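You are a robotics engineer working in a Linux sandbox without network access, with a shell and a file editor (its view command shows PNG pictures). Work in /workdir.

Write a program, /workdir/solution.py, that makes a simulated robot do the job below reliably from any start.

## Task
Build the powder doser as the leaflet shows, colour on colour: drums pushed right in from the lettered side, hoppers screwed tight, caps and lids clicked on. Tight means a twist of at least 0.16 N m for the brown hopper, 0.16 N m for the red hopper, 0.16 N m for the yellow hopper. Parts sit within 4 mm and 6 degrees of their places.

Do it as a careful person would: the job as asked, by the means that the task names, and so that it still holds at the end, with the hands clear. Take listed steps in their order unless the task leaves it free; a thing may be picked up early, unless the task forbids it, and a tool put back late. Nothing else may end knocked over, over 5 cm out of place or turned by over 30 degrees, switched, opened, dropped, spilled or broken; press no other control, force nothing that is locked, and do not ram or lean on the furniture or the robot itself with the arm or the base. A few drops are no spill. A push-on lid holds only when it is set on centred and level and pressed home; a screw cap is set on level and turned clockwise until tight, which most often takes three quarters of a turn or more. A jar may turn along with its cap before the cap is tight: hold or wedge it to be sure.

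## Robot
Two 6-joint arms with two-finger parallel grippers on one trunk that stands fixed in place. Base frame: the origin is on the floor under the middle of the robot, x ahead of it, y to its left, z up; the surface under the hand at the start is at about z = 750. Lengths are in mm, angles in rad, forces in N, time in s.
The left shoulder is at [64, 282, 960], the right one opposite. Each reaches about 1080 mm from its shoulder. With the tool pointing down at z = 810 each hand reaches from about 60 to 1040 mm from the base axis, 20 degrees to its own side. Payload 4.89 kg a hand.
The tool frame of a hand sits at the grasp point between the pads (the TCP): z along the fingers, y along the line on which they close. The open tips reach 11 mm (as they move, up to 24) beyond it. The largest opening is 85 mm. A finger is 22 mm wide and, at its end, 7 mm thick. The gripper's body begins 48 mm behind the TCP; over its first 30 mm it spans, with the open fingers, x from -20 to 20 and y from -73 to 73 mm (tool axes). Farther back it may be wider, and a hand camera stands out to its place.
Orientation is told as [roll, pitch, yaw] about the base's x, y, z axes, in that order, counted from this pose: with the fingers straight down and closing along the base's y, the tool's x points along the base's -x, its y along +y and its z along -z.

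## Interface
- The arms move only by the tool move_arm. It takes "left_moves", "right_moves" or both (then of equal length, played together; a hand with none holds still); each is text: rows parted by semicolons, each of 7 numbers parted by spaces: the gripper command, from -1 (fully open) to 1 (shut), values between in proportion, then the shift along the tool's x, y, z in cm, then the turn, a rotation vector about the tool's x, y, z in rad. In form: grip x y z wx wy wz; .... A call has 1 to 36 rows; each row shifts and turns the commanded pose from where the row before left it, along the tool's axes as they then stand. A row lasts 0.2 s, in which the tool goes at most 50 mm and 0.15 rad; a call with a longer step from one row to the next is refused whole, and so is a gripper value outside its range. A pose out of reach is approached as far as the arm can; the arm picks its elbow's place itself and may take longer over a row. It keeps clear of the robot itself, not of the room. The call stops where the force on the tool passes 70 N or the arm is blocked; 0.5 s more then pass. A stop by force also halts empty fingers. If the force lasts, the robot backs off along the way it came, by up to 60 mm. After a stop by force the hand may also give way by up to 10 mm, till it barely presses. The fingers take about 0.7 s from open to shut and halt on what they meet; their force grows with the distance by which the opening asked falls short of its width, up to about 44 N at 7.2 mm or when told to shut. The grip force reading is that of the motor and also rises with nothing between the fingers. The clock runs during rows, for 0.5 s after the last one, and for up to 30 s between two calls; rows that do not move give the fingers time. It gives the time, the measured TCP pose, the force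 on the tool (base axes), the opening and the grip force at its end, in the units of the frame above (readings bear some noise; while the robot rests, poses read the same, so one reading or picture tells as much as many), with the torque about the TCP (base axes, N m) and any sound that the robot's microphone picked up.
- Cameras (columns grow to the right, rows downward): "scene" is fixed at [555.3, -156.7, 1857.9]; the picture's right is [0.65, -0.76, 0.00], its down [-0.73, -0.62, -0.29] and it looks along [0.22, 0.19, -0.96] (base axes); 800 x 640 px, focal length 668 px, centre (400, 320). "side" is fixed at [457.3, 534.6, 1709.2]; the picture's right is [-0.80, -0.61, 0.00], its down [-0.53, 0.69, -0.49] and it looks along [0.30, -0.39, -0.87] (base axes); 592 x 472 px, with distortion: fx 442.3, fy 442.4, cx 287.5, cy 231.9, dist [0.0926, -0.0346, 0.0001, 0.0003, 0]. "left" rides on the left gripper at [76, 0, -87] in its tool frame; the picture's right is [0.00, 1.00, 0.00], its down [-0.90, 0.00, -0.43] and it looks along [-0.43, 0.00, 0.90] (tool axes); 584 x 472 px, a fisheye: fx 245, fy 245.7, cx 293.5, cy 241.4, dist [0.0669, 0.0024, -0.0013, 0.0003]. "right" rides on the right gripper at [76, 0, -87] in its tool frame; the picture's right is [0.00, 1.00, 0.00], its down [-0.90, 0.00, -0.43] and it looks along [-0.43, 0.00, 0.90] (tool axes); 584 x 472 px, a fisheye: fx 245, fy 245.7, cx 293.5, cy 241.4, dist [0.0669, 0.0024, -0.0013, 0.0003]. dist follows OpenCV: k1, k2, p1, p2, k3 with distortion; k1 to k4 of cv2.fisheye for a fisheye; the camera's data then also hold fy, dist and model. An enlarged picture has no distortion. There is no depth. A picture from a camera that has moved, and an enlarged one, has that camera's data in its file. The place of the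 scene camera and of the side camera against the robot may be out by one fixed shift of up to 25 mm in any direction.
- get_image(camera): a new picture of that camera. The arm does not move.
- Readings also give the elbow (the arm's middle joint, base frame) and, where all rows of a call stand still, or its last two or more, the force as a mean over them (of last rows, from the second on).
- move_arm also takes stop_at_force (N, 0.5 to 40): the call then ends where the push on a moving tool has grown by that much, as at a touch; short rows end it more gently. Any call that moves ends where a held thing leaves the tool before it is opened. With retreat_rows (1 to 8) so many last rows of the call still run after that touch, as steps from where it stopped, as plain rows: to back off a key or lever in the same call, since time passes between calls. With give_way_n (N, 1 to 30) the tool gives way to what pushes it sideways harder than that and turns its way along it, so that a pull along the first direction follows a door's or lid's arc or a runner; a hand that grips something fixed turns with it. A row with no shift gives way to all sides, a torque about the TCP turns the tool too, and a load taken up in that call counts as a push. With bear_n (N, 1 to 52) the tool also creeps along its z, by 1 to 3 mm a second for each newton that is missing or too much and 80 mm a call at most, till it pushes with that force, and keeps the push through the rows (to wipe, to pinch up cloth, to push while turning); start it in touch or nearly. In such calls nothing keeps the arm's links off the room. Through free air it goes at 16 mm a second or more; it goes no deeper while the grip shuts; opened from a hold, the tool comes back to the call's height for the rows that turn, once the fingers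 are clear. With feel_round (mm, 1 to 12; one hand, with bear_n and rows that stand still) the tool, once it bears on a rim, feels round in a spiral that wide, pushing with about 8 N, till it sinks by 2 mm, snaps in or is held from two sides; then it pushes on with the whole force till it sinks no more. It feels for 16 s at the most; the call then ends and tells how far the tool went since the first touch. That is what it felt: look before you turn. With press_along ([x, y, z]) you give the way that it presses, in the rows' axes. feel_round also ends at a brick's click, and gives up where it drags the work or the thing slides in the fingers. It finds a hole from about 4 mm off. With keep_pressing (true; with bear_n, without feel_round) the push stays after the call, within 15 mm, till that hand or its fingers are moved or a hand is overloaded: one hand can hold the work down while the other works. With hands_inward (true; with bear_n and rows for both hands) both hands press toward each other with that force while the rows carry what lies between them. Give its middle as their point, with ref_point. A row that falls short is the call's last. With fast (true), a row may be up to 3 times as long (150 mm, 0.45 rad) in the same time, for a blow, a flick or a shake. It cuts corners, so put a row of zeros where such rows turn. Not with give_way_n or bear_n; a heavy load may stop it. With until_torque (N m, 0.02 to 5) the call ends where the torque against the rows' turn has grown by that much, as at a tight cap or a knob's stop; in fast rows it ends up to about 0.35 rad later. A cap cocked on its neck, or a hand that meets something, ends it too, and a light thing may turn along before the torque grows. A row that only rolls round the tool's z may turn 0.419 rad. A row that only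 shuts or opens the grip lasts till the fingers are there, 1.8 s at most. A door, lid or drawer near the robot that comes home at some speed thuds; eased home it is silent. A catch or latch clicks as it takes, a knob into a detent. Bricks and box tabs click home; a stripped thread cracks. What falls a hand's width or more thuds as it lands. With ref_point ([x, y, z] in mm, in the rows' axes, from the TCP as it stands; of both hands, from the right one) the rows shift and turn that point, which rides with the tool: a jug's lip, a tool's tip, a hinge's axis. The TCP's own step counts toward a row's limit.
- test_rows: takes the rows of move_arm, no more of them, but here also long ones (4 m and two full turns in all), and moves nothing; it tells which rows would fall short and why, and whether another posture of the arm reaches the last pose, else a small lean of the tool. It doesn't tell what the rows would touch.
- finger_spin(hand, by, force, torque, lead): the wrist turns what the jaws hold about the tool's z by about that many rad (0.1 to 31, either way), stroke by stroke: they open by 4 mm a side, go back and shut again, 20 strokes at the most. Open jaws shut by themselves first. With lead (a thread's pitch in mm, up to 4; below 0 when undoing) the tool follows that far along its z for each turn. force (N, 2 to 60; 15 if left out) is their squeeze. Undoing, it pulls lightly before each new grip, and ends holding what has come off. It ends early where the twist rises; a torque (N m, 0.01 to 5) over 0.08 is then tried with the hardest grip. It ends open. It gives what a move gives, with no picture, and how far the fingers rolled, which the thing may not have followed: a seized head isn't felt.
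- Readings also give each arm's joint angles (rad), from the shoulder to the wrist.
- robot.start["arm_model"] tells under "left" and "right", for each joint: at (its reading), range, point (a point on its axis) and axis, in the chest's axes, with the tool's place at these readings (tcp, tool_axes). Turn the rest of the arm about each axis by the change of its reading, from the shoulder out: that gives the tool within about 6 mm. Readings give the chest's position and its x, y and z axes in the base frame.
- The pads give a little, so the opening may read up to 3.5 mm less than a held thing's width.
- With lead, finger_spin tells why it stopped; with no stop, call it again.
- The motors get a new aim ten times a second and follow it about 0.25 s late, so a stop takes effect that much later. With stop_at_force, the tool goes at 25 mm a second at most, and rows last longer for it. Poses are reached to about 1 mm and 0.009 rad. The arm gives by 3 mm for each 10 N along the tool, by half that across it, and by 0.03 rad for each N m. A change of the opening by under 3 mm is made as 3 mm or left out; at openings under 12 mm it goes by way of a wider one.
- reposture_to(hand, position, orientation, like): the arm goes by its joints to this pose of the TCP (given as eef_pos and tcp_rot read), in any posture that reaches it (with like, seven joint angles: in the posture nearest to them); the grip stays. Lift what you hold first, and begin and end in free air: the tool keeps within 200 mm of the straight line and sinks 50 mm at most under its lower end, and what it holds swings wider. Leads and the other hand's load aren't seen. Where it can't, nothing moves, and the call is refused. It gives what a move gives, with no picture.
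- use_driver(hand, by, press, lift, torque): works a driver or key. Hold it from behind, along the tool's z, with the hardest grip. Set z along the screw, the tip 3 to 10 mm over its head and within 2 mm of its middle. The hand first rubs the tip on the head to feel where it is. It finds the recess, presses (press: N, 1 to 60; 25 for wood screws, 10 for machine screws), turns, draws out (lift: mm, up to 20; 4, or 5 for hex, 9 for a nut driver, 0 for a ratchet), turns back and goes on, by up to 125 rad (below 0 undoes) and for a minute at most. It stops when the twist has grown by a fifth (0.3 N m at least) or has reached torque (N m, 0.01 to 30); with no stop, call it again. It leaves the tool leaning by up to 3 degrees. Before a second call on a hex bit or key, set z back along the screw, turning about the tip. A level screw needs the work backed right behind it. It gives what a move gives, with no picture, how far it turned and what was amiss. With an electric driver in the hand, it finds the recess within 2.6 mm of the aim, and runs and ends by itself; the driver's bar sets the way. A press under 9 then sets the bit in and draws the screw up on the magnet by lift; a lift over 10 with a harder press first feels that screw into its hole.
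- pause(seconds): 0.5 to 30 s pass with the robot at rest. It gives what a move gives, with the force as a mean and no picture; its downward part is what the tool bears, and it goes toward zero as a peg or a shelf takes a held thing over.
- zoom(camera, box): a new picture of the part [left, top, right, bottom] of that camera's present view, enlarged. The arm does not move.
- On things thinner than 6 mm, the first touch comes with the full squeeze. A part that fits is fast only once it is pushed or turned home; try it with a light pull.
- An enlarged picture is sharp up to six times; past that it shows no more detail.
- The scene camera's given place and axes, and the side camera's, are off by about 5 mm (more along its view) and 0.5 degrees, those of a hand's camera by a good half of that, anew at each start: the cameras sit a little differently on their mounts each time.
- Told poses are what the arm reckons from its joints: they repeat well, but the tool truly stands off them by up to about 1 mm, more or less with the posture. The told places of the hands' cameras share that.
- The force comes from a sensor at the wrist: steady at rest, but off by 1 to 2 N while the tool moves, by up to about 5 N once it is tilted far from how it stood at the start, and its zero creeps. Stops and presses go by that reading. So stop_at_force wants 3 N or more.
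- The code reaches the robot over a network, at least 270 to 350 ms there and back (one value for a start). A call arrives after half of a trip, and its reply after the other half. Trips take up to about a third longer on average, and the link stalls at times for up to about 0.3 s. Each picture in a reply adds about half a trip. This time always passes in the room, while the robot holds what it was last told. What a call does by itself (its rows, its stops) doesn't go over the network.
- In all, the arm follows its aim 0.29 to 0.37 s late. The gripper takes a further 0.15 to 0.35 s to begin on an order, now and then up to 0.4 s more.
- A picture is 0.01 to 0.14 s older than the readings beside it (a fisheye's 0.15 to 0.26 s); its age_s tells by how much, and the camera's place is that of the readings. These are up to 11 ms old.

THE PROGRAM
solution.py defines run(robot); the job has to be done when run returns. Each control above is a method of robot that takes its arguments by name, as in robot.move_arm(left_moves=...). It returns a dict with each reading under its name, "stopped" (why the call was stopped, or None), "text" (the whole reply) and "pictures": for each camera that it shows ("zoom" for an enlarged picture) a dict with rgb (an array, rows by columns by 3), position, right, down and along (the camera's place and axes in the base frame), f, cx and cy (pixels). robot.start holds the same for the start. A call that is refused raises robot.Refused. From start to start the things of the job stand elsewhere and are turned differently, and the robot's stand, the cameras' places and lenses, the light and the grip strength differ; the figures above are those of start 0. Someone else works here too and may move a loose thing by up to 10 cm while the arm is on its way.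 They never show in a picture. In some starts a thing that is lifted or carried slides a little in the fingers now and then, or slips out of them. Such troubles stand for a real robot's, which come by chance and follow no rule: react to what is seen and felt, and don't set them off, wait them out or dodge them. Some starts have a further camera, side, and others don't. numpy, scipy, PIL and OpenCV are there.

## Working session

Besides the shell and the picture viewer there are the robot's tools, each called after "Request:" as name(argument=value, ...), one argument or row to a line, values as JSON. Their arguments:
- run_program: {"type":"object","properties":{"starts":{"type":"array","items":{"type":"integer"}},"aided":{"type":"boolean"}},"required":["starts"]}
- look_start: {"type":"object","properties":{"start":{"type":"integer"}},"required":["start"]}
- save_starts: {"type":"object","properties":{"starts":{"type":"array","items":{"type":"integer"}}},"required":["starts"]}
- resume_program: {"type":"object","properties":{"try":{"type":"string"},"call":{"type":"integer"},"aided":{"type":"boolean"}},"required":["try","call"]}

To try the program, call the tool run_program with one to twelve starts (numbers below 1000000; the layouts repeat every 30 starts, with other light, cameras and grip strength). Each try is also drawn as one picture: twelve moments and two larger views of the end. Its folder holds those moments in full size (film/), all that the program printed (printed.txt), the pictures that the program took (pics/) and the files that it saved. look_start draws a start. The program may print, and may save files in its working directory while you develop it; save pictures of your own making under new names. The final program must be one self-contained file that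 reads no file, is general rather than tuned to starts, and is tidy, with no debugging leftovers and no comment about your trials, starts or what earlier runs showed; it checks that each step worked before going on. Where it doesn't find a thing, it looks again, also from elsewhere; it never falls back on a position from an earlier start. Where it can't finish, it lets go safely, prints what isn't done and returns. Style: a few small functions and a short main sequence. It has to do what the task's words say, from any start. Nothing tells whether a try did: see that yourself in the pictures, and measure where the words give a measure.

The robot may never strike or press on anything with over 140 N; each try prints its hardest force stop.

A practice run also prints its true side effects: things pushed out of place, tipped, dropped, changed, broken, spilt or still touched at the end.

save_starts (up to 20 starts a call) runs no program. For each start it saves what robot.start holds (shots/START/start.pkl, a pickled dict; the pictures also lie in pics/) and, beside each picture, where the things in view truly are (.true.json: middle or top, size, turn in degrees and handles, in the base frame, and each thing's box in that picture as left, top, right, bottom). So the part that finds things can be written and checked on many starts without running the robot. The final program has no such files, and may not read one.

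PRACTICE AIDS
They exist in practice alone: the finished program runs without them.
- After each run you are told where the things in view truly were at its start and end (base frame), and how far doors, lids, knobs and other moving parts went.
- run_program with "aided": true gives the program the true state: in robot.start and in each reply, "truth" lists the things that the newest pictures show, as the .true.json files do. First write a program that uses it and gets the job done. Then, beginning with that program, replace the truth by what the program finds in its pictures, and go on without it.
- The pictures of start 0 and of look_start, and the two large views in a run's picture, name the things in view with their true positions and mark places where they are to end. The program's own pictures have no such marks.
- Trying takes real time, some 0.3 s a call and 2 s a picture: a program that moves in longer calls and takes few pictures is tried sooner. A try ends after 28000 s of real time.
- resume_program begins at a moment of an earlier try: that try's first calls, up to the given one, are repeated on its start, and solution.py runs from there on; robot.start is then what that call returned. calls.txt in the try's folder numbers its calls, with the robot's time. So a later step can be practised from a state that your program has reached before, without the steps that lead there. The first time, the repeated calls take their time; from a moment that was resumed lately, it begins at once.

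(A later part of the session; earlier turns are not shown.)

```bash
cd /workdir; head -150 runs/024_start14/log.txt | cut -c1-230; tail -2 runs/024_start*/log.txt
```

```text
     0 c0 p0 STEP g  wall 0 cpu 3
     3 c1 p0      move_arm {} None left joints allow a turn about the tool's z of: [2.443, -3.665]
     6 c2 p0      move_arm {} None right joints allow a turn about the tool's z of: [3.665, -2.443]
     8 c3 p0      move_arm {} None left joints allow a turn about the tool's z of: [2.618, -3.316]
    11 c5 p1      move_arm {} None left joints allow a turn about the tool's z of: [2.793, -3.142]
    13 c7 p2      move_arm {} None left joints allow a turn about the tool's z of: [3.142, -2.793]
    16 c9 p3      move_arm {} None left joints allow a turn about the tool's z of: [3.316, -2.618]
    19 c11 p4      move_arm {} None left joints allow a turn about the tool's z of: [3.316, -2.618]
    21 c13 p5      move_arm {} None left joints allow a turn about the tool's z of: [3.142, -2.967]
    24 c15 p6      move_arm {} None left joints allow a turn about the tool's z of: [2.967, -3.142]
    27 c17 p7      move_arm {} None left joints allow a turn about the tool's z of: [2.618, -3.316]
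    29 c19 p8      move_arm {} None left joints allow a turn about the tool's z of: [2.793, -3.316]
    32 c21 p9      move_arm {} None left joints allow a turn about the tool's z of: [2.967, -3.142]
    35 c23 p10      move_arm {} None left joints allow a turn about the tool's z of: [3.142, -2.967]
    38 c25 p11      move_arm {} None left joints allow a turn about the tool's z of: [3.316, -2.793]
    40 c27 p12      move_arm {} None left joints allow a turn about the tool's z of: [3.316, -2.793]
    43 c29 p13      move_arm {} None left joints allow a turn about the tool's z of: [3.142, -2.967]
    45 c31 p14      move_arm {} None left joints allow a turn about the tool's z of: [2.967, -3.142]
    48 c33 p15      move_arm {} None left joints allow a turn about the tool's z of: [2.618, -3.316]
    52 c35 p16      move_arm {} None left joints allow a turn about the tool's z of: [2.443, -3.665]
    54 c36 p16      move_arm {} None right joints allow a turn about the tool's z of: [3.316, -2.618]
    57 c38 p17      move_arm {} None right joints allow a turn about the tool's z of: [3.142, -2.793]
    59 c40 p18      move_arm {} None right joints allow a turn about the tool's z of: [2.793, -3.142]
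    62 c42 p19      move_arm {} None right joints allow a turn about the tool's z of: [2.618, -3.316]
    65 c44 p20      move_arm {} None right joints allow a turn about the tool's z of: [2.618, -3.316]
    68 c46 p21      move_arm {} None right joints allow a turn about the tool's z of: [2.967, -3.142]
    70 c48 p22      move_arm {} None right joints allow a turn about the tool's z of: [3.142, -2.967]
    73 c50 p23      move_arm {} None right joints allow a turn about the tool's z of: [3.316, -2.618]
    75 c52 p24      move_arm {} None right joints allow a turn about the tool's z of: [3.316, -2.793]
    78 c54 p25      move_arm {} None right joints allow a turn about the tool's z of: [3.142, -2.967]
    81 c56 p26      move_arm {} None right joints allow a turn about the tool's z of: [2.967, -3.142]
    84 c58 p27      move_arm {} None right joints allow a turn about the tool's z of: [2.793, -3.316]
    86 c60 p28      move_arm {} None right joints allow a turn about the tool's z of: [2.793, -3.316]
    89 c62 p29      move_arm {} None right joints allow a turn about the tool's z of: [2.967, -3.142]
    92 c64 p30      move_arm {} None right joints allow a turn about the tool's z of: [3.142, -2.967]
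    94 c66 p31      move_arm {} None right joints allow a turn about the tool's z of: [3.316, -2.793]
    94 c67 p32   sight plinth slate 0.56@[697  53 757] 0.39@[697 138 756]
   105 c68 p32      move_arm {} None right joints allow a turn about the tool's z of: [3.665, -2.443]
   109 c69 p32      move_arm {} None left joints allow a turn about the tool's z of: [3.316, -2.793]
   113 c71 p33      move_arm {} None left joints allow a turn about the tool's z of: [4.538, -1.396]
   116 c73 p34      move_arm {} None left joints allow a turn about the tool's z of: [3.84, -2.094]
   120 c75 p35      move_arm {} None left joints allow a turn about the tool's z of: [2.618, -3.491]
   123 c77 p36      move_arm {} None left joints allow a turn about the tool's z of: [1.92, -4.014]
   129 c79 p37      move_arm {} None left joints allow a turn about the tool's z of: [2.443, -3.665]
   133 c80 p37      move_arm {} None right joints allow a turn about the tool's z of: [2.618, -3.316]
   137 c82 p38      move_arm {} None right joints allow a turn about the tool's z of: [4.014, -2.094]
   140 c84 p39      move_arm {} None right joints allow a turn about the tool's z of: [3.316, -2.618]
   144 c86 p40      move_arm {} None right joints allow a turn about the tool's z of: [1.92, -4.014]
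   148 c88 p41      move_arm {} None right joints allow a turn about the tool's z of: [1.222, -4.712]
   153 c90 p42      move_arm {} None right joints allow a turn about the tool's z of: [3.665, -2.443]
   153 c90 p42   sight bridge beech 0.60@[819  45 758] 0.41@[824 -40 758]
   153 c90 p42   sight upright beech 0.58@[817 269 814] 0.52@[ 805 -165  814] 0.33@[824 -74 762]
   153 c90 p42   sight cup white 0.59@[525 268 768] 0.59@[ 869 -239  768] 0.55@[617 273 778] 0.31@[859 459 787]
   153 c90 p42   sight housing red 0.46@[587 -51 778] 0.22@[715 352 778]
   153 c90 p42   sight housing brown 0.39@[557 161 778] 0.20@[886 465 784]
   153 c90 p42   sight housing yellow 0.48@[ 879 -319  780] 0.19@[ 750 -410  780]
   153 c90 p42   sight hopper red 0.38@[ 808 -453  779] 0.21@[719 359 771]
   153 c90 p42   sight hopper brown 0.41@[869 461 781] 0.18@[558 161 824]
   153 c90 p42   sight hopper yellow 0.46@[ 733 -423  781] 0.16@[ 515 -317  753]
   153 c90 p42   sight lid red 0.63@[720 358 773]
   153 c90 p42   sight lid brown 0.44@[598 498 769] 0.21@[554 164 773]
   153 c90 p42   sight lid yellow 0.64@[ 515 -317  763] 0.23@[ 877 -323  788]
   153 c90 p42   sight drum white 0.71@[615 358 776] 0.70@[ 606 -295  777] 0.63@[ 574 -185  771] 0.36@[891 184 765]
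   153 c90 p42   sight cap black 0.49@[833 361 768] 0.42@[ 782 -263  769] 0.30@[687 -95 772]
   153 c90 p42 fix [-2.4 -0.5 -1.5] [ 0.1 -0.   0.1] [ 0.2  2.8 -2.8] [ 0.4 -0.1  0.2]
   153 c90 p42 STEP draw_near plinth 0 wall 257 cpu 69
   153 c90 p42 STEP <lambda>  wall 257 cpu 69
   187 c91 p42      move_arm {} None left joints allow a turn about the tool's z of: [2.269, -3.665]
   193 c93 p43      move_arm {} None left joints allow a turn about the tool's z of: [5.061, -0.873]
   193 c94 p44   examine bridge r0.64 n2 [819.1  45.3 749.6] [-0.  -0.2  2.9] moved 0.8 true-err [ 0.1  1.3 -0.4]
   193 c94 p44 STEP draw_near bridge 0 wall 279 cpu 69
   193 c94 p44 STEP advance cup 0.0 wall 279 cpu 70
   198 c95 p44      move_arm {} None left joints allow a turn about the tool's z of: [4.014, -1.92]
   203 c97 p45      move_arm {} None left joints allow a turn about the tool's z of: [1.222, -4.712]
   203 c98 p46   examine cup r0.57 n2 [524.9 267.5 748.8] [ -0.1  -0.  -11.8] moved 2.1 true-err [-0.1  0.6 -1.3]
   203 c98 p46   cost plan 0.0
   208 c99 p46      move_arm {} None left joints allow a turn about the tool's z of: [3.142, -2.967]
   208 c100 p47   refit cup True r0.52/0.57 moved [-0.2  0.1 -0. ] 0.0 true-err [-0.3  0.7 -1.3]
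   210 c101 p47      move_arm {} None left joints allow a turn about the tool's z of: [3.142, -2.967]
   211 c102 p47      move_arm {} None left joints allow a turn about the tool's z of: [3.142, -2.967]
   212 c103 p47      move_arm {} None left joints allow a turn about the tool's z of: [3.142, -2.967]
   212 c103 p47   unsettled reach_for [-0.3 -0.2  0.4] [-0.5  0.2  0. ]
   215 c104 p47      move_arm {'stop_at_force': 5} None left joints allow a turn about the tool's z of: [3.142, -2.967]
   218 c105 p47      move_arm {} None left joints allow a turn about the tool's z of: [3.142, -2.967]
   218 c105 p47   clasp left cup gap 53.1/53.4 lean 0.01 [524.6 267.6 790.2] F [0.3 0.4 0.9]
   220 c106 p47      move_arm {} None left joints allow a turn about the tool's z of: [3.142, -2.967]
   220 c107 p48   in hand cup r0.47 slid [-0.6  0.5  0.8] [-0.  -0.7 -0. ] true-err [-0.2  0.8 -1.4]
   220 c107 p48   cost join 0.0
   224 c108 p48      move_arm {} None left joints allow a turn about the tool's z of: [3.142, -2.967]
   225 c109 p48      move_arm {} None left joints allow a turn about the tool's z of: [3.142, -2.967]
   226 c110 p48      move_arm {} None left joints allow a turn about the tool's z of: [3.142, -2.967]
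   227 c111 p48      move_arm {} None left joints allow a turn about the tool's z of: [3.142, -2.967]
   227 c111 p48   unsettled join [-0.2 -0.8  0.9] [-0.1  0.2 -0.1]
   227 c112 p49   in hand cup r0.39 slid [-1.1  0.3 -0.5] [-0.   0.4  0. ] true-err [ 0.3 -0.3 -3.4]
   227 c112 p49   refit plinth True r0.64/0.56 moved [ 0.2  0.5 -0.4] 0.2 true-err [ 0.3  1.  -0.2]
   230 c113 p49      move_arm {} None left joints allow a turn about the tool's z of: [3.142, -2.967]
   231 c114 p49      move_arm {} None left joints allow a turn about the tool's z of: [3.142, -2.967]
   232 c115 p49      move_arm {} None left joints allow a turn about the tool's z of: [3.142, -2.967]
   232 c116 p50   in hand cup r0.42 slid [ 0.5  1.  -1.3] [-0.   0.2 -0. ] true-err [ 0.4  1.5 -2. ]
   232 c116 p50   refit plinth True r0.65/0.56 moved [ 0.   0.  -0.4] 0.0 true-err [ 0.3  1.1 -0.6]
   234 c117 p50      move_arm {} None left joints allow a turn about the tool's z of: [3.142, -2.967]
   235 c118 p50      move_arm {} None left joints allow a turn about the tool's z of: [3.142, -2.967]
   236 c119 p50      move_arm {} None left joints allow a turn about the tool's z of: [3.142, -2.967]
   240 c120 p50      move_arm {'stop_at_force': 6} stopped in row 13 (left hand): the force on the tool changed by as much as was asked; the commanded pose now lies on the row's line, as far along as the tool got left joints allow
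   241 c121 p50      move_arm {} None left joints allow a turn about the tool's z of: [3.142, -2.967]
   241 c121 p50   feel join True short [-0.3 -0.5  3.5] F [-0.1 -0.1  0.4] lean 0.01 [0.5  0.48 0.37]
   243 c122 p50      move_arm {} None left joints allow a turn about the tool's z of: [3.142, -2.967]
   245 c123 p50      move_arm {} None left joints allow a turn about the tool's z of: [3.142, -2.967]
   247 c124 p50      move_arm {} None left joints allow a turn about the tool's z of: [2.967, -3.142]
   252 c126 p51      move_arm {} None left joints allow a turn about the tool's z of: [1.047, -4.887]
   252 c127 p52   refit plinth True r0.55/0.56 moved [-0.3 -0.2  0.1] 0.1 true-err [-0.   0.9 -0.5]
   252 c127 p52   examine cup r0.60 n2 [695.2  51.8 755.2] [  0.6  -0.6 -30.5] moved 1.5 true-err [-0.   0.7 -0.9]
   252 c127 p52   seat cup out/aside/angle [-0.34  0.78  0.86] fast True
   252 c127 p52 STEP advance cup 85.0 wall 333 cpu 71
   255 c128 p52      move_arm {} None left joints allow a turn about the tool's z of: [1.92, -4.014]
   261 c130 p53      move_arm {} None left joints allow a turn about the tool's z of: [4.712, -1.222]
   261 c131 p54   examine cup r0.60 n2 [618.  273.5 759.1] [ 0.3 -0.5 -8. ] moved 0.9 true-err [-0.1  1.4 -1. ]
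   261 c131 p54   cost plan 0.0
   266 c132 p54      move_arm {} None left joints allow a turn about the tool's z of: [2.793, -3.142]
   266 c133 p55   refit cup True r0.54/0.60 moved [-0.3 -0.3  0. ] 0.0 true-err [-0.4  1.2 -1. ]
   268 c134 p55      move_arm {} None left joints allow a turn about the tool's z of: [2.793, -3.142]
   269 c135 p55      move_arm {} None left joints allow a turn about the tool's z of: [2.793, -3.142]
   270 c136 p55      move_arm {} None left joints allow a turn about the tool's z of: [2.793, -3.142]
   270 c136 p55   unsettled reach_for [-0.5  0.6  0.2] [0.4 0.2 0.2]
   273 c137 p55      move_arm {'stop_at_force': 5} None left joints allow a turn about the tool's z of: [2.793, -3.142]
   274 c138 p55      move_arm {} None left joints allow a turn about the tool's z of: [2.793, -3.142]
   275 c139 p55      move_arm {} None left joints allow a turn about the tool's z of: [2.793, -3.142]
   276 c140 p55      move_arm {} None left joints allow a turn about the tool's z of: [2.793, -3.142]
   276 c140 p55   unsettled reach_for [ 0.7 -0.3  0.7] [-0.1  0.1  0.3]
   279 c141 p55      move_arm {} None left joints allow a turn about the tool's z of: [2.793, -3.142]
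   279 c141 p55   clasp left cup gap 53.8/53.4 lean 0.01 [616.7 273.  799.6] F [0.1 0.  0.4]
   281 c142 p55      move_arm {} None left joints allow a turn about the tool's z of: [2.793, -3.142]
   281 c143 p56   in hand cup r0.53 slid [-1.   0.3  0.2] [ 0.  -0.8 -0. ] true-err [-0.5  1.5 -1.2]
   281 c143 p56   cost join 0.0
   284 c144 p56      move_arm {} None left joints allow a turn about the tool's z of: [2.618, -3.316]
   285 c145 p56      move_arm {} None left joints allow a turn about the tool's z of: [2.618, -3.316]
   286 c146 p56      move_arm {} None left joints allow a turn about the tool's z of: [2.618, -3.316]
   287 c147 p56      move_arm {} None left joints allow a turn about the tool's z of: [2.618, -3.316]
   287 c148 p57   in hand cup r0.60 slid [ 0.1 -0.  -0.7] [ 0. -0.  0.] true-err [ 0.2  1.1 -1.1]
   287 c148 p57   refit plinth True r0.68/0.56 moved [ 0.1  0.1 -0.1] 0.1 true-err [ 0.1  1.  -0.6]
   290 c149 p57      move_arm {} None left joints allow a turn about the tool's z of: [2.618, -3.316]
   291 c150 p57      move_arm {} None left joints allow a turn about the tool's z of: [2.618, -3.316]
   292 c151 p57      move_arm {} None left joints allow a turn about the tool's z of: [2.618, -3.316]
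   292 c151 p57   unsettled join [0.  0.1 0.2] [-0.4 -0.2  0.3]
   292 c152 p58   in hand cup r0.58 slid [-0.1 -0.1  0.1] [0.  0.3 0. ] true-err [ 0.3  1.  -1. ]
   292 c152 p58   refit plinth True r0.71/0.56 moved [ 0.  -0.  -0.1] 0.0 true-err [ 0.1  1.  -0.7]
   294 c153 p58      move_arm {} None left joints allow a turn about the tool's z of: [2.618, -3.316]
   295 c154 p58      move_arm {} None left joints allow a turn about the tool's z of: [2.618, -3.316]
   296 c155 p58      move_arm {} None left joints allow a turn about the tool's z of: [2.618, -3.316]
   296 c155 p58   unsettled join [ 0.4 -1.1  0.1] [-0.4  0.   0.3]tail: option used in invalid context -- 2
```

```bash
cd /workdir && wc -l dev/src/* && ls runs | tail
```

```text
   85 dev/src/10_geom.py
  175 dev/src/20_solids.py
  195 dev/src/25_parts.py
  203 dev/src/30_arm.py
  356 dev/src/40_vision.py
   43 dev/src/45_stereo.py
   74 dev/src/50_map.py
  276 dev/src/55_bench.py
  198 dev/src/60_handling.py
  126 dev/src/65_finish.py
   81 dev/src/70_task.py
   62 dev/src/90_dev.py
 1874 total
023_start14
023_start19
023_start2
023_start4
023_start8
023_start9
024_start0
024_start12
024_start14
024_start9
```

```bash
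cd /workdir && cat dev/src/10_geom.py dev/src/20_solids.py dev/src/25_parts.py
```

```text
"""Builds the powder doser.

Every part has a solid model.  The hand cameras find the parts by fitting these models to
pictures, a planner picks grasps (setting a part down on the way where it has to be turned),
and each joint is made by feel and then checked by sight.  Lengths in mm, angles in rad.
"""
from copy import copy
from dataclasses import dataclass
from functools import cache, cached_property
from itertools import permutations, product

import cv2
import numpy as np
from scipy.spatial import cKDTree
from scipy.spatial.transform import Rotation

# ---------------------------------------------------------------- poses

X, Y, Z = np.eye(3)
DOWN = np.diag([-1.0, 1.0, -1.0])
inv = np.linalg.inv
norm = np.linalg.norm


def pose(p=(0, 0, 0), R=None):
    T = np.eye(4)
    T[:3, 3] = p
    if R is not None:
        T[:3, :3] = R
    return T


def shift(x=0.0, y=0.0, z=0.0):
    return pose((x, y, z))


def turn(axis, angle):
    return pose(R=Rotation.from_rotvec(np.multiply(axis, angle)).as_matrix())


def apply(T, points):
    return points @ np.swapaxes(T[..., :3, :3], -1, -2) + (T[:3, 3] if T.ndim == 2 else T[..., None, :3, 3])


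def unit(v):
    return v / np.maximum(norm(v, axis=-1, keepdims=True), 1e-9)


def rotvec(R):
    return Rotation.from_matrix(R[..., :3, :3]).as_rotvec()


def angle_between(a, b):
    return np.arccos(np.clip(np.sum(unit(a) * unit(b), -1), -1, 1))


def swing(a, b):
    """The least turn that takes direction a to direction b."""
    return turn(unit(np.cross(a, b)), angle_between(a, b))


def levelled(T, point):
    """The pose tipped about one of its points till its z is upright."""
    middle = pose(apply(T, point))
    return middle @ swing(T[:3, 2], Z) @ inv(middle) @ T


def heading(v):
    return np.arctan2(v[..., 1], v[..., 0])


def grid(*axes):
    return np.stack(np.meshgrid(*axes, indexing="ij"), -1).reshape(-1, len(axes)).astype(float)


def spaced(low, high, step):
    """Midpoints of equal pieces of an interval, each at most `step` long."""
    n = max(1, int(np.ceil(abs(high - low) / step)))
    return low + (high - low) * (np.arange(n) + 0.5) / n


def around(n):
    return np.arange(n) * 2 * np.pi / n


# ---------------------------------------------------------------- solid models

STEP = 2.0


def line(a, b):
    a, b = np.array(a, float), np.array(b, float)
    t = spaced(0, 1, STEP / norm(b - a))
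    return a + t[:, None] * (b - a), np.tile(unit(b - a), (len(t), 1))


def loop(*corners):
    return [line(a, b) for a, b in zip(corners, corners[1:] + corners[:1])]


def circle(r, z, frame=np.eye(4)):
    a = spaced(0, 2 * np.pi, STEP / r)
    points = np.c_[r * np.cos(a), r * np.sin(a), np.full(len(a), z)]
    return apply(frame, points), np.c_[-np.sin(a), np.cos(a), 0 * a] @ frame[:3, :3].T


class Box:
    """A block centred on x, y; its upright edges may be rounded."""

    def __init__(self, size, z, at=(0, 0), rounded=0.0):
        self.half = np.array([size[0], size[1], z[1] - z[0]]) / 2
        self.mid = np.array([*at, (z[0] + z[1]) / 2])
        self.rounded = rounded

    def inside(self, p):
        d = np.abs(p - self.mid) - self.half
        corner = np.maximum(d[..., :2] + self.rounded, 0)
        return (d.max(-1) <= 0) & (np.sum(corner ** 2, -1) <= self.rounded ** 2)

    def curves(self):
        found = []
        for k in range(2 if self.rounded > 2 else 3):
            along = np.eye(3)[k] * (self.half[k] - self.rounded)
            for signs in grid([-1, 1], [-1, 1]):
                middle = self.half * np.insert(signs, k, 0)
                if k == 2:
                    middle -= np.sign(middle) * 0.3 * self.rounded
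                found.append(line(self.mid + middle - along, self.mid + middle + along))
        return found

    def skin(self):
        faces = []
        for k in range(3):
            axes = [[-h, h] if i == k else spaced(-h, h, 2 * STEP) for i, h in enumerate(self.half)]
            faces.append(grid(*axes) + self.mid)
        return np.vstack(faces)

    def limbs(self, eye):
        return []


class Lathe:
    """A body of revolution, from its closed (radius, height) profile."""

    def __init__(self, profile, frame=np.eye(4), smooth=()):
        self.profile, self.frame, self.smooth = np.array(profile, float), frame, smooth
        self.low = self.profile.min(0) * [0, 1] - [0, 1]
        self.section = np.zeros((np.ceil(self.profile.max(0) - self.low + 1) * 10).astype(int)[::-1], np.uint8)
        cv2.fillPoly(self.section, [np.rint((self.profile - self.low) * 10).astype(np.int32)], 1)
        sides = [(a, b) for a, b in zip(self.profile, np.roll(self.profile, -1, 0)) if a[0] + b[0] > 0]
        self.rings = np.vstack([np.c_[line(a, b)] for a, b in sides])

    def inside(self, p):
        p = apply(inv(self.frame), p)
        rows, columns = self.section.shape
        i = np.clip(np.rint((p[..., 2] - self.low[1]) * 10), 0, rows - 1).astype(int)
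        j = np.clip(np.rint(np.hypot(p[..., 0], p[..., 1]) * 10), 0, columns - 1).astype(int)
        return self.section[i, j] > 0

    def curves(self):
        return [circle(r, z, self.frame) for i, (r, z) in enumerate(self.profile) if r > 0 and i not in self.smooth]

    def skin(self):
        return np.vstack([circle(r, z, self.frame)[0][::2] for r, z in self.rings[::2, :2]])

    def limbs(self, eye):
        """The outline that the curved faces show to an eye at this point."""
        eye = apply(inv(self.frame), eye)
        r, z, dr, dz = self.rings[np.abs(self.rings[:, 3]) > 0.3].T
        cosine = (r - dr / dz * (z - eye[2])) / max(np.hypot(eye[0], eye[1]), 1e-6)
        r, z, dr, dz, cosine = (v[np.abs(cosine) < 0.97] for v in (r, z, dr, dz, cosine))
        found = []
        for side in (-1, 1):
            a = heading(eye) + side * np.arccos(cosine)
            c, s = np.cos(a), np.sin(a)
            out = np.c_[c * dz, s * dz, -dr]
            found.append((apply(self.frame, np.c_[r * c, r * s, z]),
                          *(v @ self.frame[:3, :3].T for v in (np.c_[dr * c, dr * s, dz], out))))
        return found


def rod(r, z, at=(0, 0)):
    return Lathe([(0, z[0]), (r, z[0]), (r, z[1]), (0, z[1])], shift(*at))


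class Solid:
    """Bodies with holes cut from them; knows its surface and the edges that a camera sees."""

    CELL = 0.5
    PROBES = unit(grid(*[[-1, -0.3, 0.3, 1]] * 3))
    OUTLOOKS = unit(np.array([p for p in grid(*[range(-3, 4)] * 3) if np.abs(p).max() == 3]))

    def __init__(self, bodies, holes=(), marks=(), glass=()):
        self.bodies, self.holes, self.glass = list(bodies), list(holes), list(glass)
        shapes = self.bodies + self.holes
        skin = np.vstack([s.skin() for s in shapes])
        on, out = self.outward(skin)
        self.skin, self.skin_out = skin[on], out[on]
        curves = [c for s in shapes for c in s.curves()] + list(marks)
        points, tangents = (np.vstack(c) for c in zip(*curves))
        on, out = self.outward(points)
        self.edges = points[on], tangents[on], out[on]
        self.hull = np.vstack([self.skin, self.edges[0]] + [g.skin() for g in self.glass])
        self.low, self.high = self.hull.min(0) - 1, self.hull.max(0) + 1
        self.middle, self.radius = (self.low + self.high) / 2, norm(self.high - self.low) / 2
        axes = [np.arange(a, b + self.CELL, self.CELL) for a, b in zip(self.low, self.high)]
        self.cells = np.stack([self.inside(grid([x], *axes[1:])).reshape(len(axes[1]), -1) for x in axes[0]])
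        self.outer = ~self.hides(self.skin + 0.7 * self.skin_out, self.skin + 99 * self.skin_out)

    def inside(self, p):
        return np.any([b.inside(p) for b in self.bodies], 0) & ~np.any([h.inside(p) for h in self.holes], 0)

    def outward(self, points):
        """Which points lie on the surface, and the way out from each."""
        free = ~self.inside(points[:, None] + 0.6 * self.PROBES)
        return (free.mean(1) > 0.05) & (free.mean(1) < 0.97), unit(free @ self.PROBES)

    def hides(self, points, eye):
        """Whether the solid stands between each point and the eye."""
        rays = unit(eye - points)
        with np.errstate(divide="ignore", invalid="ignore"):
            ends = np.sort([(self.low - points) / rays, (self.high - points) / rays], 0)
        enter, leave = np.maximum(np.nanmax(ends[0], 1), 0), np.nanmin(ends[1], 1)
        hidden = enter < leave
        if hidden.any():
            t = enter[hidden, None] + np.arange(0, (leave - enter)[hidden].max(), 1.0)
            path = (points[hidden] - self.low)[:, None] + t[..., None] * rays[hidden, None]
            index = np.rint(path / self.CELL).astype(int).transpose(2, 0, 1)
            hidden[hidden] = self.cells.take(np.ravel_multi_index(index, self.cells.shape, mode="clip")).any(1)
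        return hidden

    def seen_edges(self, eye, grain=1.0):
        """Points and tangents of the edges and outlines seen from the eye, one to each grain of the picture."""
        limbs = [limb for body in self.bodies + self.glass for limb in body.limbs(eye)]
        points, tangents, out = (np.vstack(v) for v in zip(*limbs, self.edges))
        rays = unit(eye - points)
        front = np.flatnonzero(np.sum(rays * out, 1) > -0.85)
        seen = front[~self.hides(points[front] + 0.7 * out[front], eye)]
        flat = rays[seen] @ np.linalg.svd([eye - self.middle])[2][1:].T * norm(eye - self.middle)
        seen = seen[np.sort(np.unique(np.floor(flat / grain) @ [1e4, 1], return_index=True)[1])]
        return points[seen], tangents[seen]

    def seen_skin(self, eye, count):
        facing = np.flatnonzero(self.outer & (np.sum(unit(eye - self.skin) * self.skin_out, 1) > 0.15))
        facing = facing[::max(1, len(facing) // count)]
        return self.skin[facing][~self.hides(self.skin[facing] + 0.7 * self.skin_out[facing], eye)]

    @cache
    def sketch(self, outlook):
        """A few edge points, their tangents and a few face points, as seen from one of the outlooks."""
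        eye = self.middle + 500 * self.OUTLOOKS[outlook]
        points, tangents = self.seen_edges(eye, 4.0)
        return [v[spaced(0, len(v), len(v) / (n - 0.5)).astype(int)]
                for v, n in ((points, 48), (tangents, 48), (self.seen_skin(eye, 40), 16))]

    def sketches(self, eyes):
        outlooks = ((eyes - self.middle) @ self.OUTLOOKS.T).argmax(1)
        return [np.array(v) for v in zip(*map(self.sketch, outlooks))]


# ---------------------------------------------------------------- the parts

QUARTER = np.pi / 2
STATIONS = {"brown": 85.0, "red": 0.0, "yellow": -85.0}
POSTS = (145.0, -145.0)
AXLE = turn(Y, QUARTER)
UPRIGHT, UPSIDE_DOWN, LYING = np.eye(4), turn(X, np.pi), turn(X, QUARTER)
ROUND = [turn(Z, a) for a in around(24)]


@dataclass(eq=False)
class Kind:
    """A sort of part."""

    name: str
    solid: Solid
    rests: list  # the ways it can lie
    sector: float  # how far it can turn about its own z before it looks alike; 0 for a round part
    pinches: list  # closing axis, width, point gripped, depths of the tips past it (best first), drawback
    spins: list  # turns that leave it the same
    twins: list  # motions that hardly change its looks
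    lead: float = 0.0  # how far from its seat it first meets its host
    proud: float = 0.0  # how far from its seat it is let go, to be driven home

    @property
    def seatings(self):
        """The turns in which it can take its seat.  A drum is free to turn there; its pocket is best up."""
        return np.array(self.twins if self is DRUM else self.spins)

    def grounded(self, T):
        """The pose turned like T, with its middle over the origin and its lowest point at height 0."""
        R = pose(R=T[:3, :3])
        x, y, _ = apply(R, self.solid.middle)
        return shift(-x, -y, -apply(R, self.solid.hull)[:, 2].min()) @ R

    @cached_property
    def turns(self):
        """Its rests, at headings that lie some 7 mm apart at its rim."""
        found = []
        for rest in self.rests:
            sector = self.sector if abs(rest[2, 2]) > 0.999 else 2 * np.pi
            found += [turn(Z, a) @ self.grounded(rest) for a in spaced(-sector / 2, sector / 2, 7 / self.solid.radius)]
        return np.array(found)

    @cached_property
    def stances(self):
        """All the ways it can be set down, apart from its heading."""
        poses = np.array([self.grounded(rest @ twin) for rest in self.rests for twin in self.twins])
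        return poses[np.unique(np.rint(poses[:, 2, :3] * 50).astype(int), axis=0, return_index=True)[1]]

    @cached_property
    def grips(self):
        """Tool poses in the part's frame that can hold it, with their widths and drawbacks."""
        found = []
        for axis, width, point, depths, drawback in self.pinches:
            for pitch, (rank, depth) in product(around(24), enumerate(depths)):
                grip = pose(point) @ swing(Y, axis) @ turn(Y, pitch) @ shift(z=depth - tip(width))
                found += [(G, width, drawback + 0.3 * rank) for G in (grip, grip @ turn(Z, np.pi))
                          if not fouls(apply(inv(G), self.solid.hull[::2]), width)]
        return [np.array(column) for column in zip(*found)]


PLINTH = Kind(
    "plinth",
    Solid([Box((110, 330), (0, 16), rounded=10)],
          [rod(23.4, (6, 16), (0, y)) for y in STATIONS.values()] + [Box((36.8, 16.8), (6, 16), (0, y)) for y in POSTS]),
    rests=[UPRIGHT], sector=QUARTER, pinches=[], spins=[UPRIGHT], twins=[UPRIGHT])
BRIDGE = Kind(
    "bridge",
    Solid([Box((56, 324), (0, 16), rounded=5)],
          [Box((22.8, 22.8), (0, 16), (0, y)) for y in STATIONS.values()] + [rod(6.5, (0, 16), (0, y)) for y in POSTS],
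          [side for y in STATIONS.values()
           for side in loop((-25.8, y - 18, 16), (-15.8, y - 18, 16), (-15.8, y + 18, 16), (-25.8, y + 18, 16))]),
    rests=[UPRIGHT], sector=QUARTER, pinches=[(X, 56, (0, y, 8), (5, 2), abs(y) / 30) for y in (-30, 0, 30)],
    spins=[UPRIGHT], twins=[UPRIGHT], lead=26)
POST = Kind(
    "upright",
    Solid([Box((54, 16), (0, 68.5)), Box((36, 16), (-10, 0)), Lathe([(0, 68), (6, 68), (6, 94), (4.2, 96), (0, 96)])]),
    rests=[UPRIGHT, LYING, AXLE], sector=np.pi,
    pinches=[(Y, 16, (0, 0, 52), (14, 6), 0), (X, 54, (0, 0, 48), (10, 4, 1), 0.5)],
    spins=ROUND[::12], twins=[UPRIGHT], lead=10)
CUP = Kind(
    "cup",
    Solid([Lathe([(0, 0), (20.5, 0), (22.3, 1.5), (22.3, 12), (26.7, 35.8), (24.4, 35.8), (20, 12), (18.3, 3), (0, 3)],
                 smooth=(3, 6))]),
    rests=[UPRIGHT, turn(X, 1.44), UPSIDE_DOWN], sector=0, pinches=[(Y, 53.4, (0, 0, 34), (14, 9), 0)],
    spins=ROUND, twins=[UPRIGHT, shift(z=36) @ UPSIDE_DOWN], lead=10)
CAP = Kind(
    "cap",
    Solid([Lathe([(7.3, 0), (11.3, 0), (11.3, 14.2), (8.5, 17), (0, 17), (0, 13), (6.25, 13), (6.25, 1.3)])]),
    rests=[UPRIGHT, LYING, UPSIDE_DOWN], sector=0, pinches=[(Y, 22.6, (0, 0, 8.5), (5.5, 3, 1, -1.5), 0)],
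    spins=ROUND, twins=[UPRIGHT, shift(z=17) @ UPSIDE_DOWN], lead=9, proud=1.5)
HOUSING = Kind(
    "housing",
    Solid([Box((43.6, 43.6), (0.2, 33.8), rounded=1), Box((22, 22), (-14, 1)),
           Lathe([(0, 33), (17, 33), (17, 34), (17, 42.5), (15.5, 44), (0, 44)], smooth=(4,))],
          [Lathe([(0, 44), (13.7, 44), (13.7, 36), (4, 27), (4, 20), (0, 20)]),
           Lathe([(0, -21.8), (10.8, -21.8), (10.4, -21), (10.4, 16), (0, 16)], shift(z=17) @ AXLE, smooth=(2,))]),
    rests=[UPRIGHT, LYING, UPSIDE_DOWN], sector=QUARTER,
    pinches=[(Y, 43.6, (0, 0, 17), (9, 3), 0), (X, 43.6, (0, 0, 17), (9, 3), 0.3)],
    spins=[UPRIGHT], twins=ROUND[::6], lead=14)
DRUM = Kind(
    "drum",
    Solid([Lathe([(0, -16), (11.5, -16), (13.2, -14.2), (13.2, 0), (10, 0), (10, 35), (8.3, 36.7), (0, 36.7)], AXLE)],
          marks=loop(*[(x, side * y, np.sqrt(100 - y * y)) for x, side in ((15.7, 1), (27.7, -1)) for y in (-5, 0, 5)])),
    rests=[turn(Y, 0.09), inv(AXLE)], sector=2 * np.pi,
    pinches=[(turn(X, a)[:3, 1], width, (x, 0, 0), (8, 4), drawback) for a in around(24)[:12]
             for width, x, drawback in ((26.4, -10, 0), (20, 16, 0.6))],
    spins=[UPRIGHT], twins=[turn(X, a) for a in around(18)], lead=36.7, proud=11)
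HOPPER = Kind(
    "hopper",
    Solid([Lathe([(17.5, 0), (21, 0), (21, 12), (17.5, 12)]),
           Lathe([(26, 41.5), (28.2, 41.5), (28.2, 77.5), (26, 77.5)])],
          glass=[Lathe([(20, 12), (28, 32), (28, 41.5), (26, 41.5), (26, 32), (18, 12)])]),
    rests=[UPRIGHT, LYING, UPSIDE_DOWN], sector=0,
    pinches=[(Y, 56.4, (0, 0, 62), (10, 5), 0), (Y, 56.4, (0, 0, 46), (10, 5), 0.1), (Z, 77.5, (0, 0, 38.7), (-8,), 2)],
    spins=ROUND, twins=[UPRIGHT, shift(z=119) @ UPSIDE_DOWN], lead=9.5, proud=5)
LID = Kind(
    "lid",
    Solid([Lathe([(0, -6), (22, -6), (24, -4), (24, 0), (28.8, 0), (28.8, 3.5), (27.5, 4.8), (9, 4.8), (9, 18.5),
                  (7.2, 20.3), (0, 20.3)], smooth=(6,))]),
    rests=[UPRIGHT, turn(X, np.pi - 0.64), UPSIDE_DOWN], sector=0,
    pinches=[(Y, 18, (0, 0, 13), (5.5, 3, 0.5), 0), (Y, 57.6, (0, 0, 2), (6, 3), 1)],
    spins=ROUND, twins=[UPRIGHT], lead=6, proud=1.4)


class Part:
    """One thing of the kit, and the seat that it is to take in its host."""

    def __init__(self, kind, paint, host=None, seat=(0, 0, 0)):
        self.kind, self.solid, self.paint, self.host, self.seat = kind, kind.solid, paint, host, pose(seat)
        self.station = seat[1] + (host.station if host else 0)
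        self.pose, self.rating, self.done = None, 0.0, False
        self.built, self.fast = host is None, not kind.proud  # set into its seat; driven home

    def __str__(self):
        return f"{self.paint} {self.kind.name}" if self.paint in STATIONS else self.kind.name

    @property
    def middle(self):
        return apply(self.pose, self.solid.middle)

    @property
    def hull(self):
        return apply(self.pose, self.solid.hull)

    @property
    def way_out(self):
        return self.host.pose[:3, :3] @ (-X if self.kind is DRUM else Z)

    def goal(self, out=0.0):
        """Its pose when it stands so far out of its seat."""
        return pose(out * self.way_out) @ self.host.pose @ self.seat

    def errors(self):
        """How far it stands out of its seat, how far beside it, and by what angle it is turned from it."""
        goal = self.goal()
        offset = self.middle - apply(goal, self.solid.middle)
        axis = 0 if self.kind is DRUM else 2
        angle = angle_between(goal[:3, axis], self.pose[:3, axis])
        if self.kind.sector and self.kind is not DRUM:
            angle = norm(rotvec(inv(goal) @ self.pose @ self.kind.spins), axis=1).min()
        return offset @ self.way_out, norm(np.cross(offset, self.way_out)), angle

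    def sink(self, out=0.0):
        """Takes it to have been driven in till it stands so far out."""
        self.pose = pose((out - self.errors()[0]) * self.way_out) @ self.pose

    @property
    def entered(self):
        out, aside, angle = self.errors()
        return out < self.kind.proud + max(3.5, self.kind.lead / 4) and aside < 5 and angle < 0.17

    @property
    def home(self):
        if not self.built or not self.host:
            return self.built
        out, aside, angle = self.errors()
        return self.fast and np.hypot(out, aside) < 2.8 and angle < 0.085


def kit():
    """All parts, in the order of the leaflet."""
    plinth = Part(PLINTH, "slate")
    bridge = Part(BRIDGE, "beech", plinth, (0, 0, 86))
    colours = sorted(STATIONS, key=lambda colour: abs(STATIONS[colour]))
    housings = [Part(HOUSING, colour, bridge, (0, STATIONS[colour], 16)) for colour in colours]
    hoppers = [Part(HOPPER, housing.paint, housing, (0, 0, 34.5)) for housing in housings]
    return [plinth, *(Part(CUP, "white", plinth, (0, STATIONS[colour], 6)) for colour in colours),
            *(Part(POST, "beech", plinth, (0, y, 16)) for y in POSTS), bridge,
            *(Part(CAP, "black", bridge, (0, y, 16.5)) for y in POSTS), *housings,
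            *(Part(DRUM, "white", housing, (-22, 0, 17)) for housing in housings), *hoppers,
            *(Part(LID, hopper.paint, hopper, (0, 0, 77.7)) for hopper in hoppers)]
```

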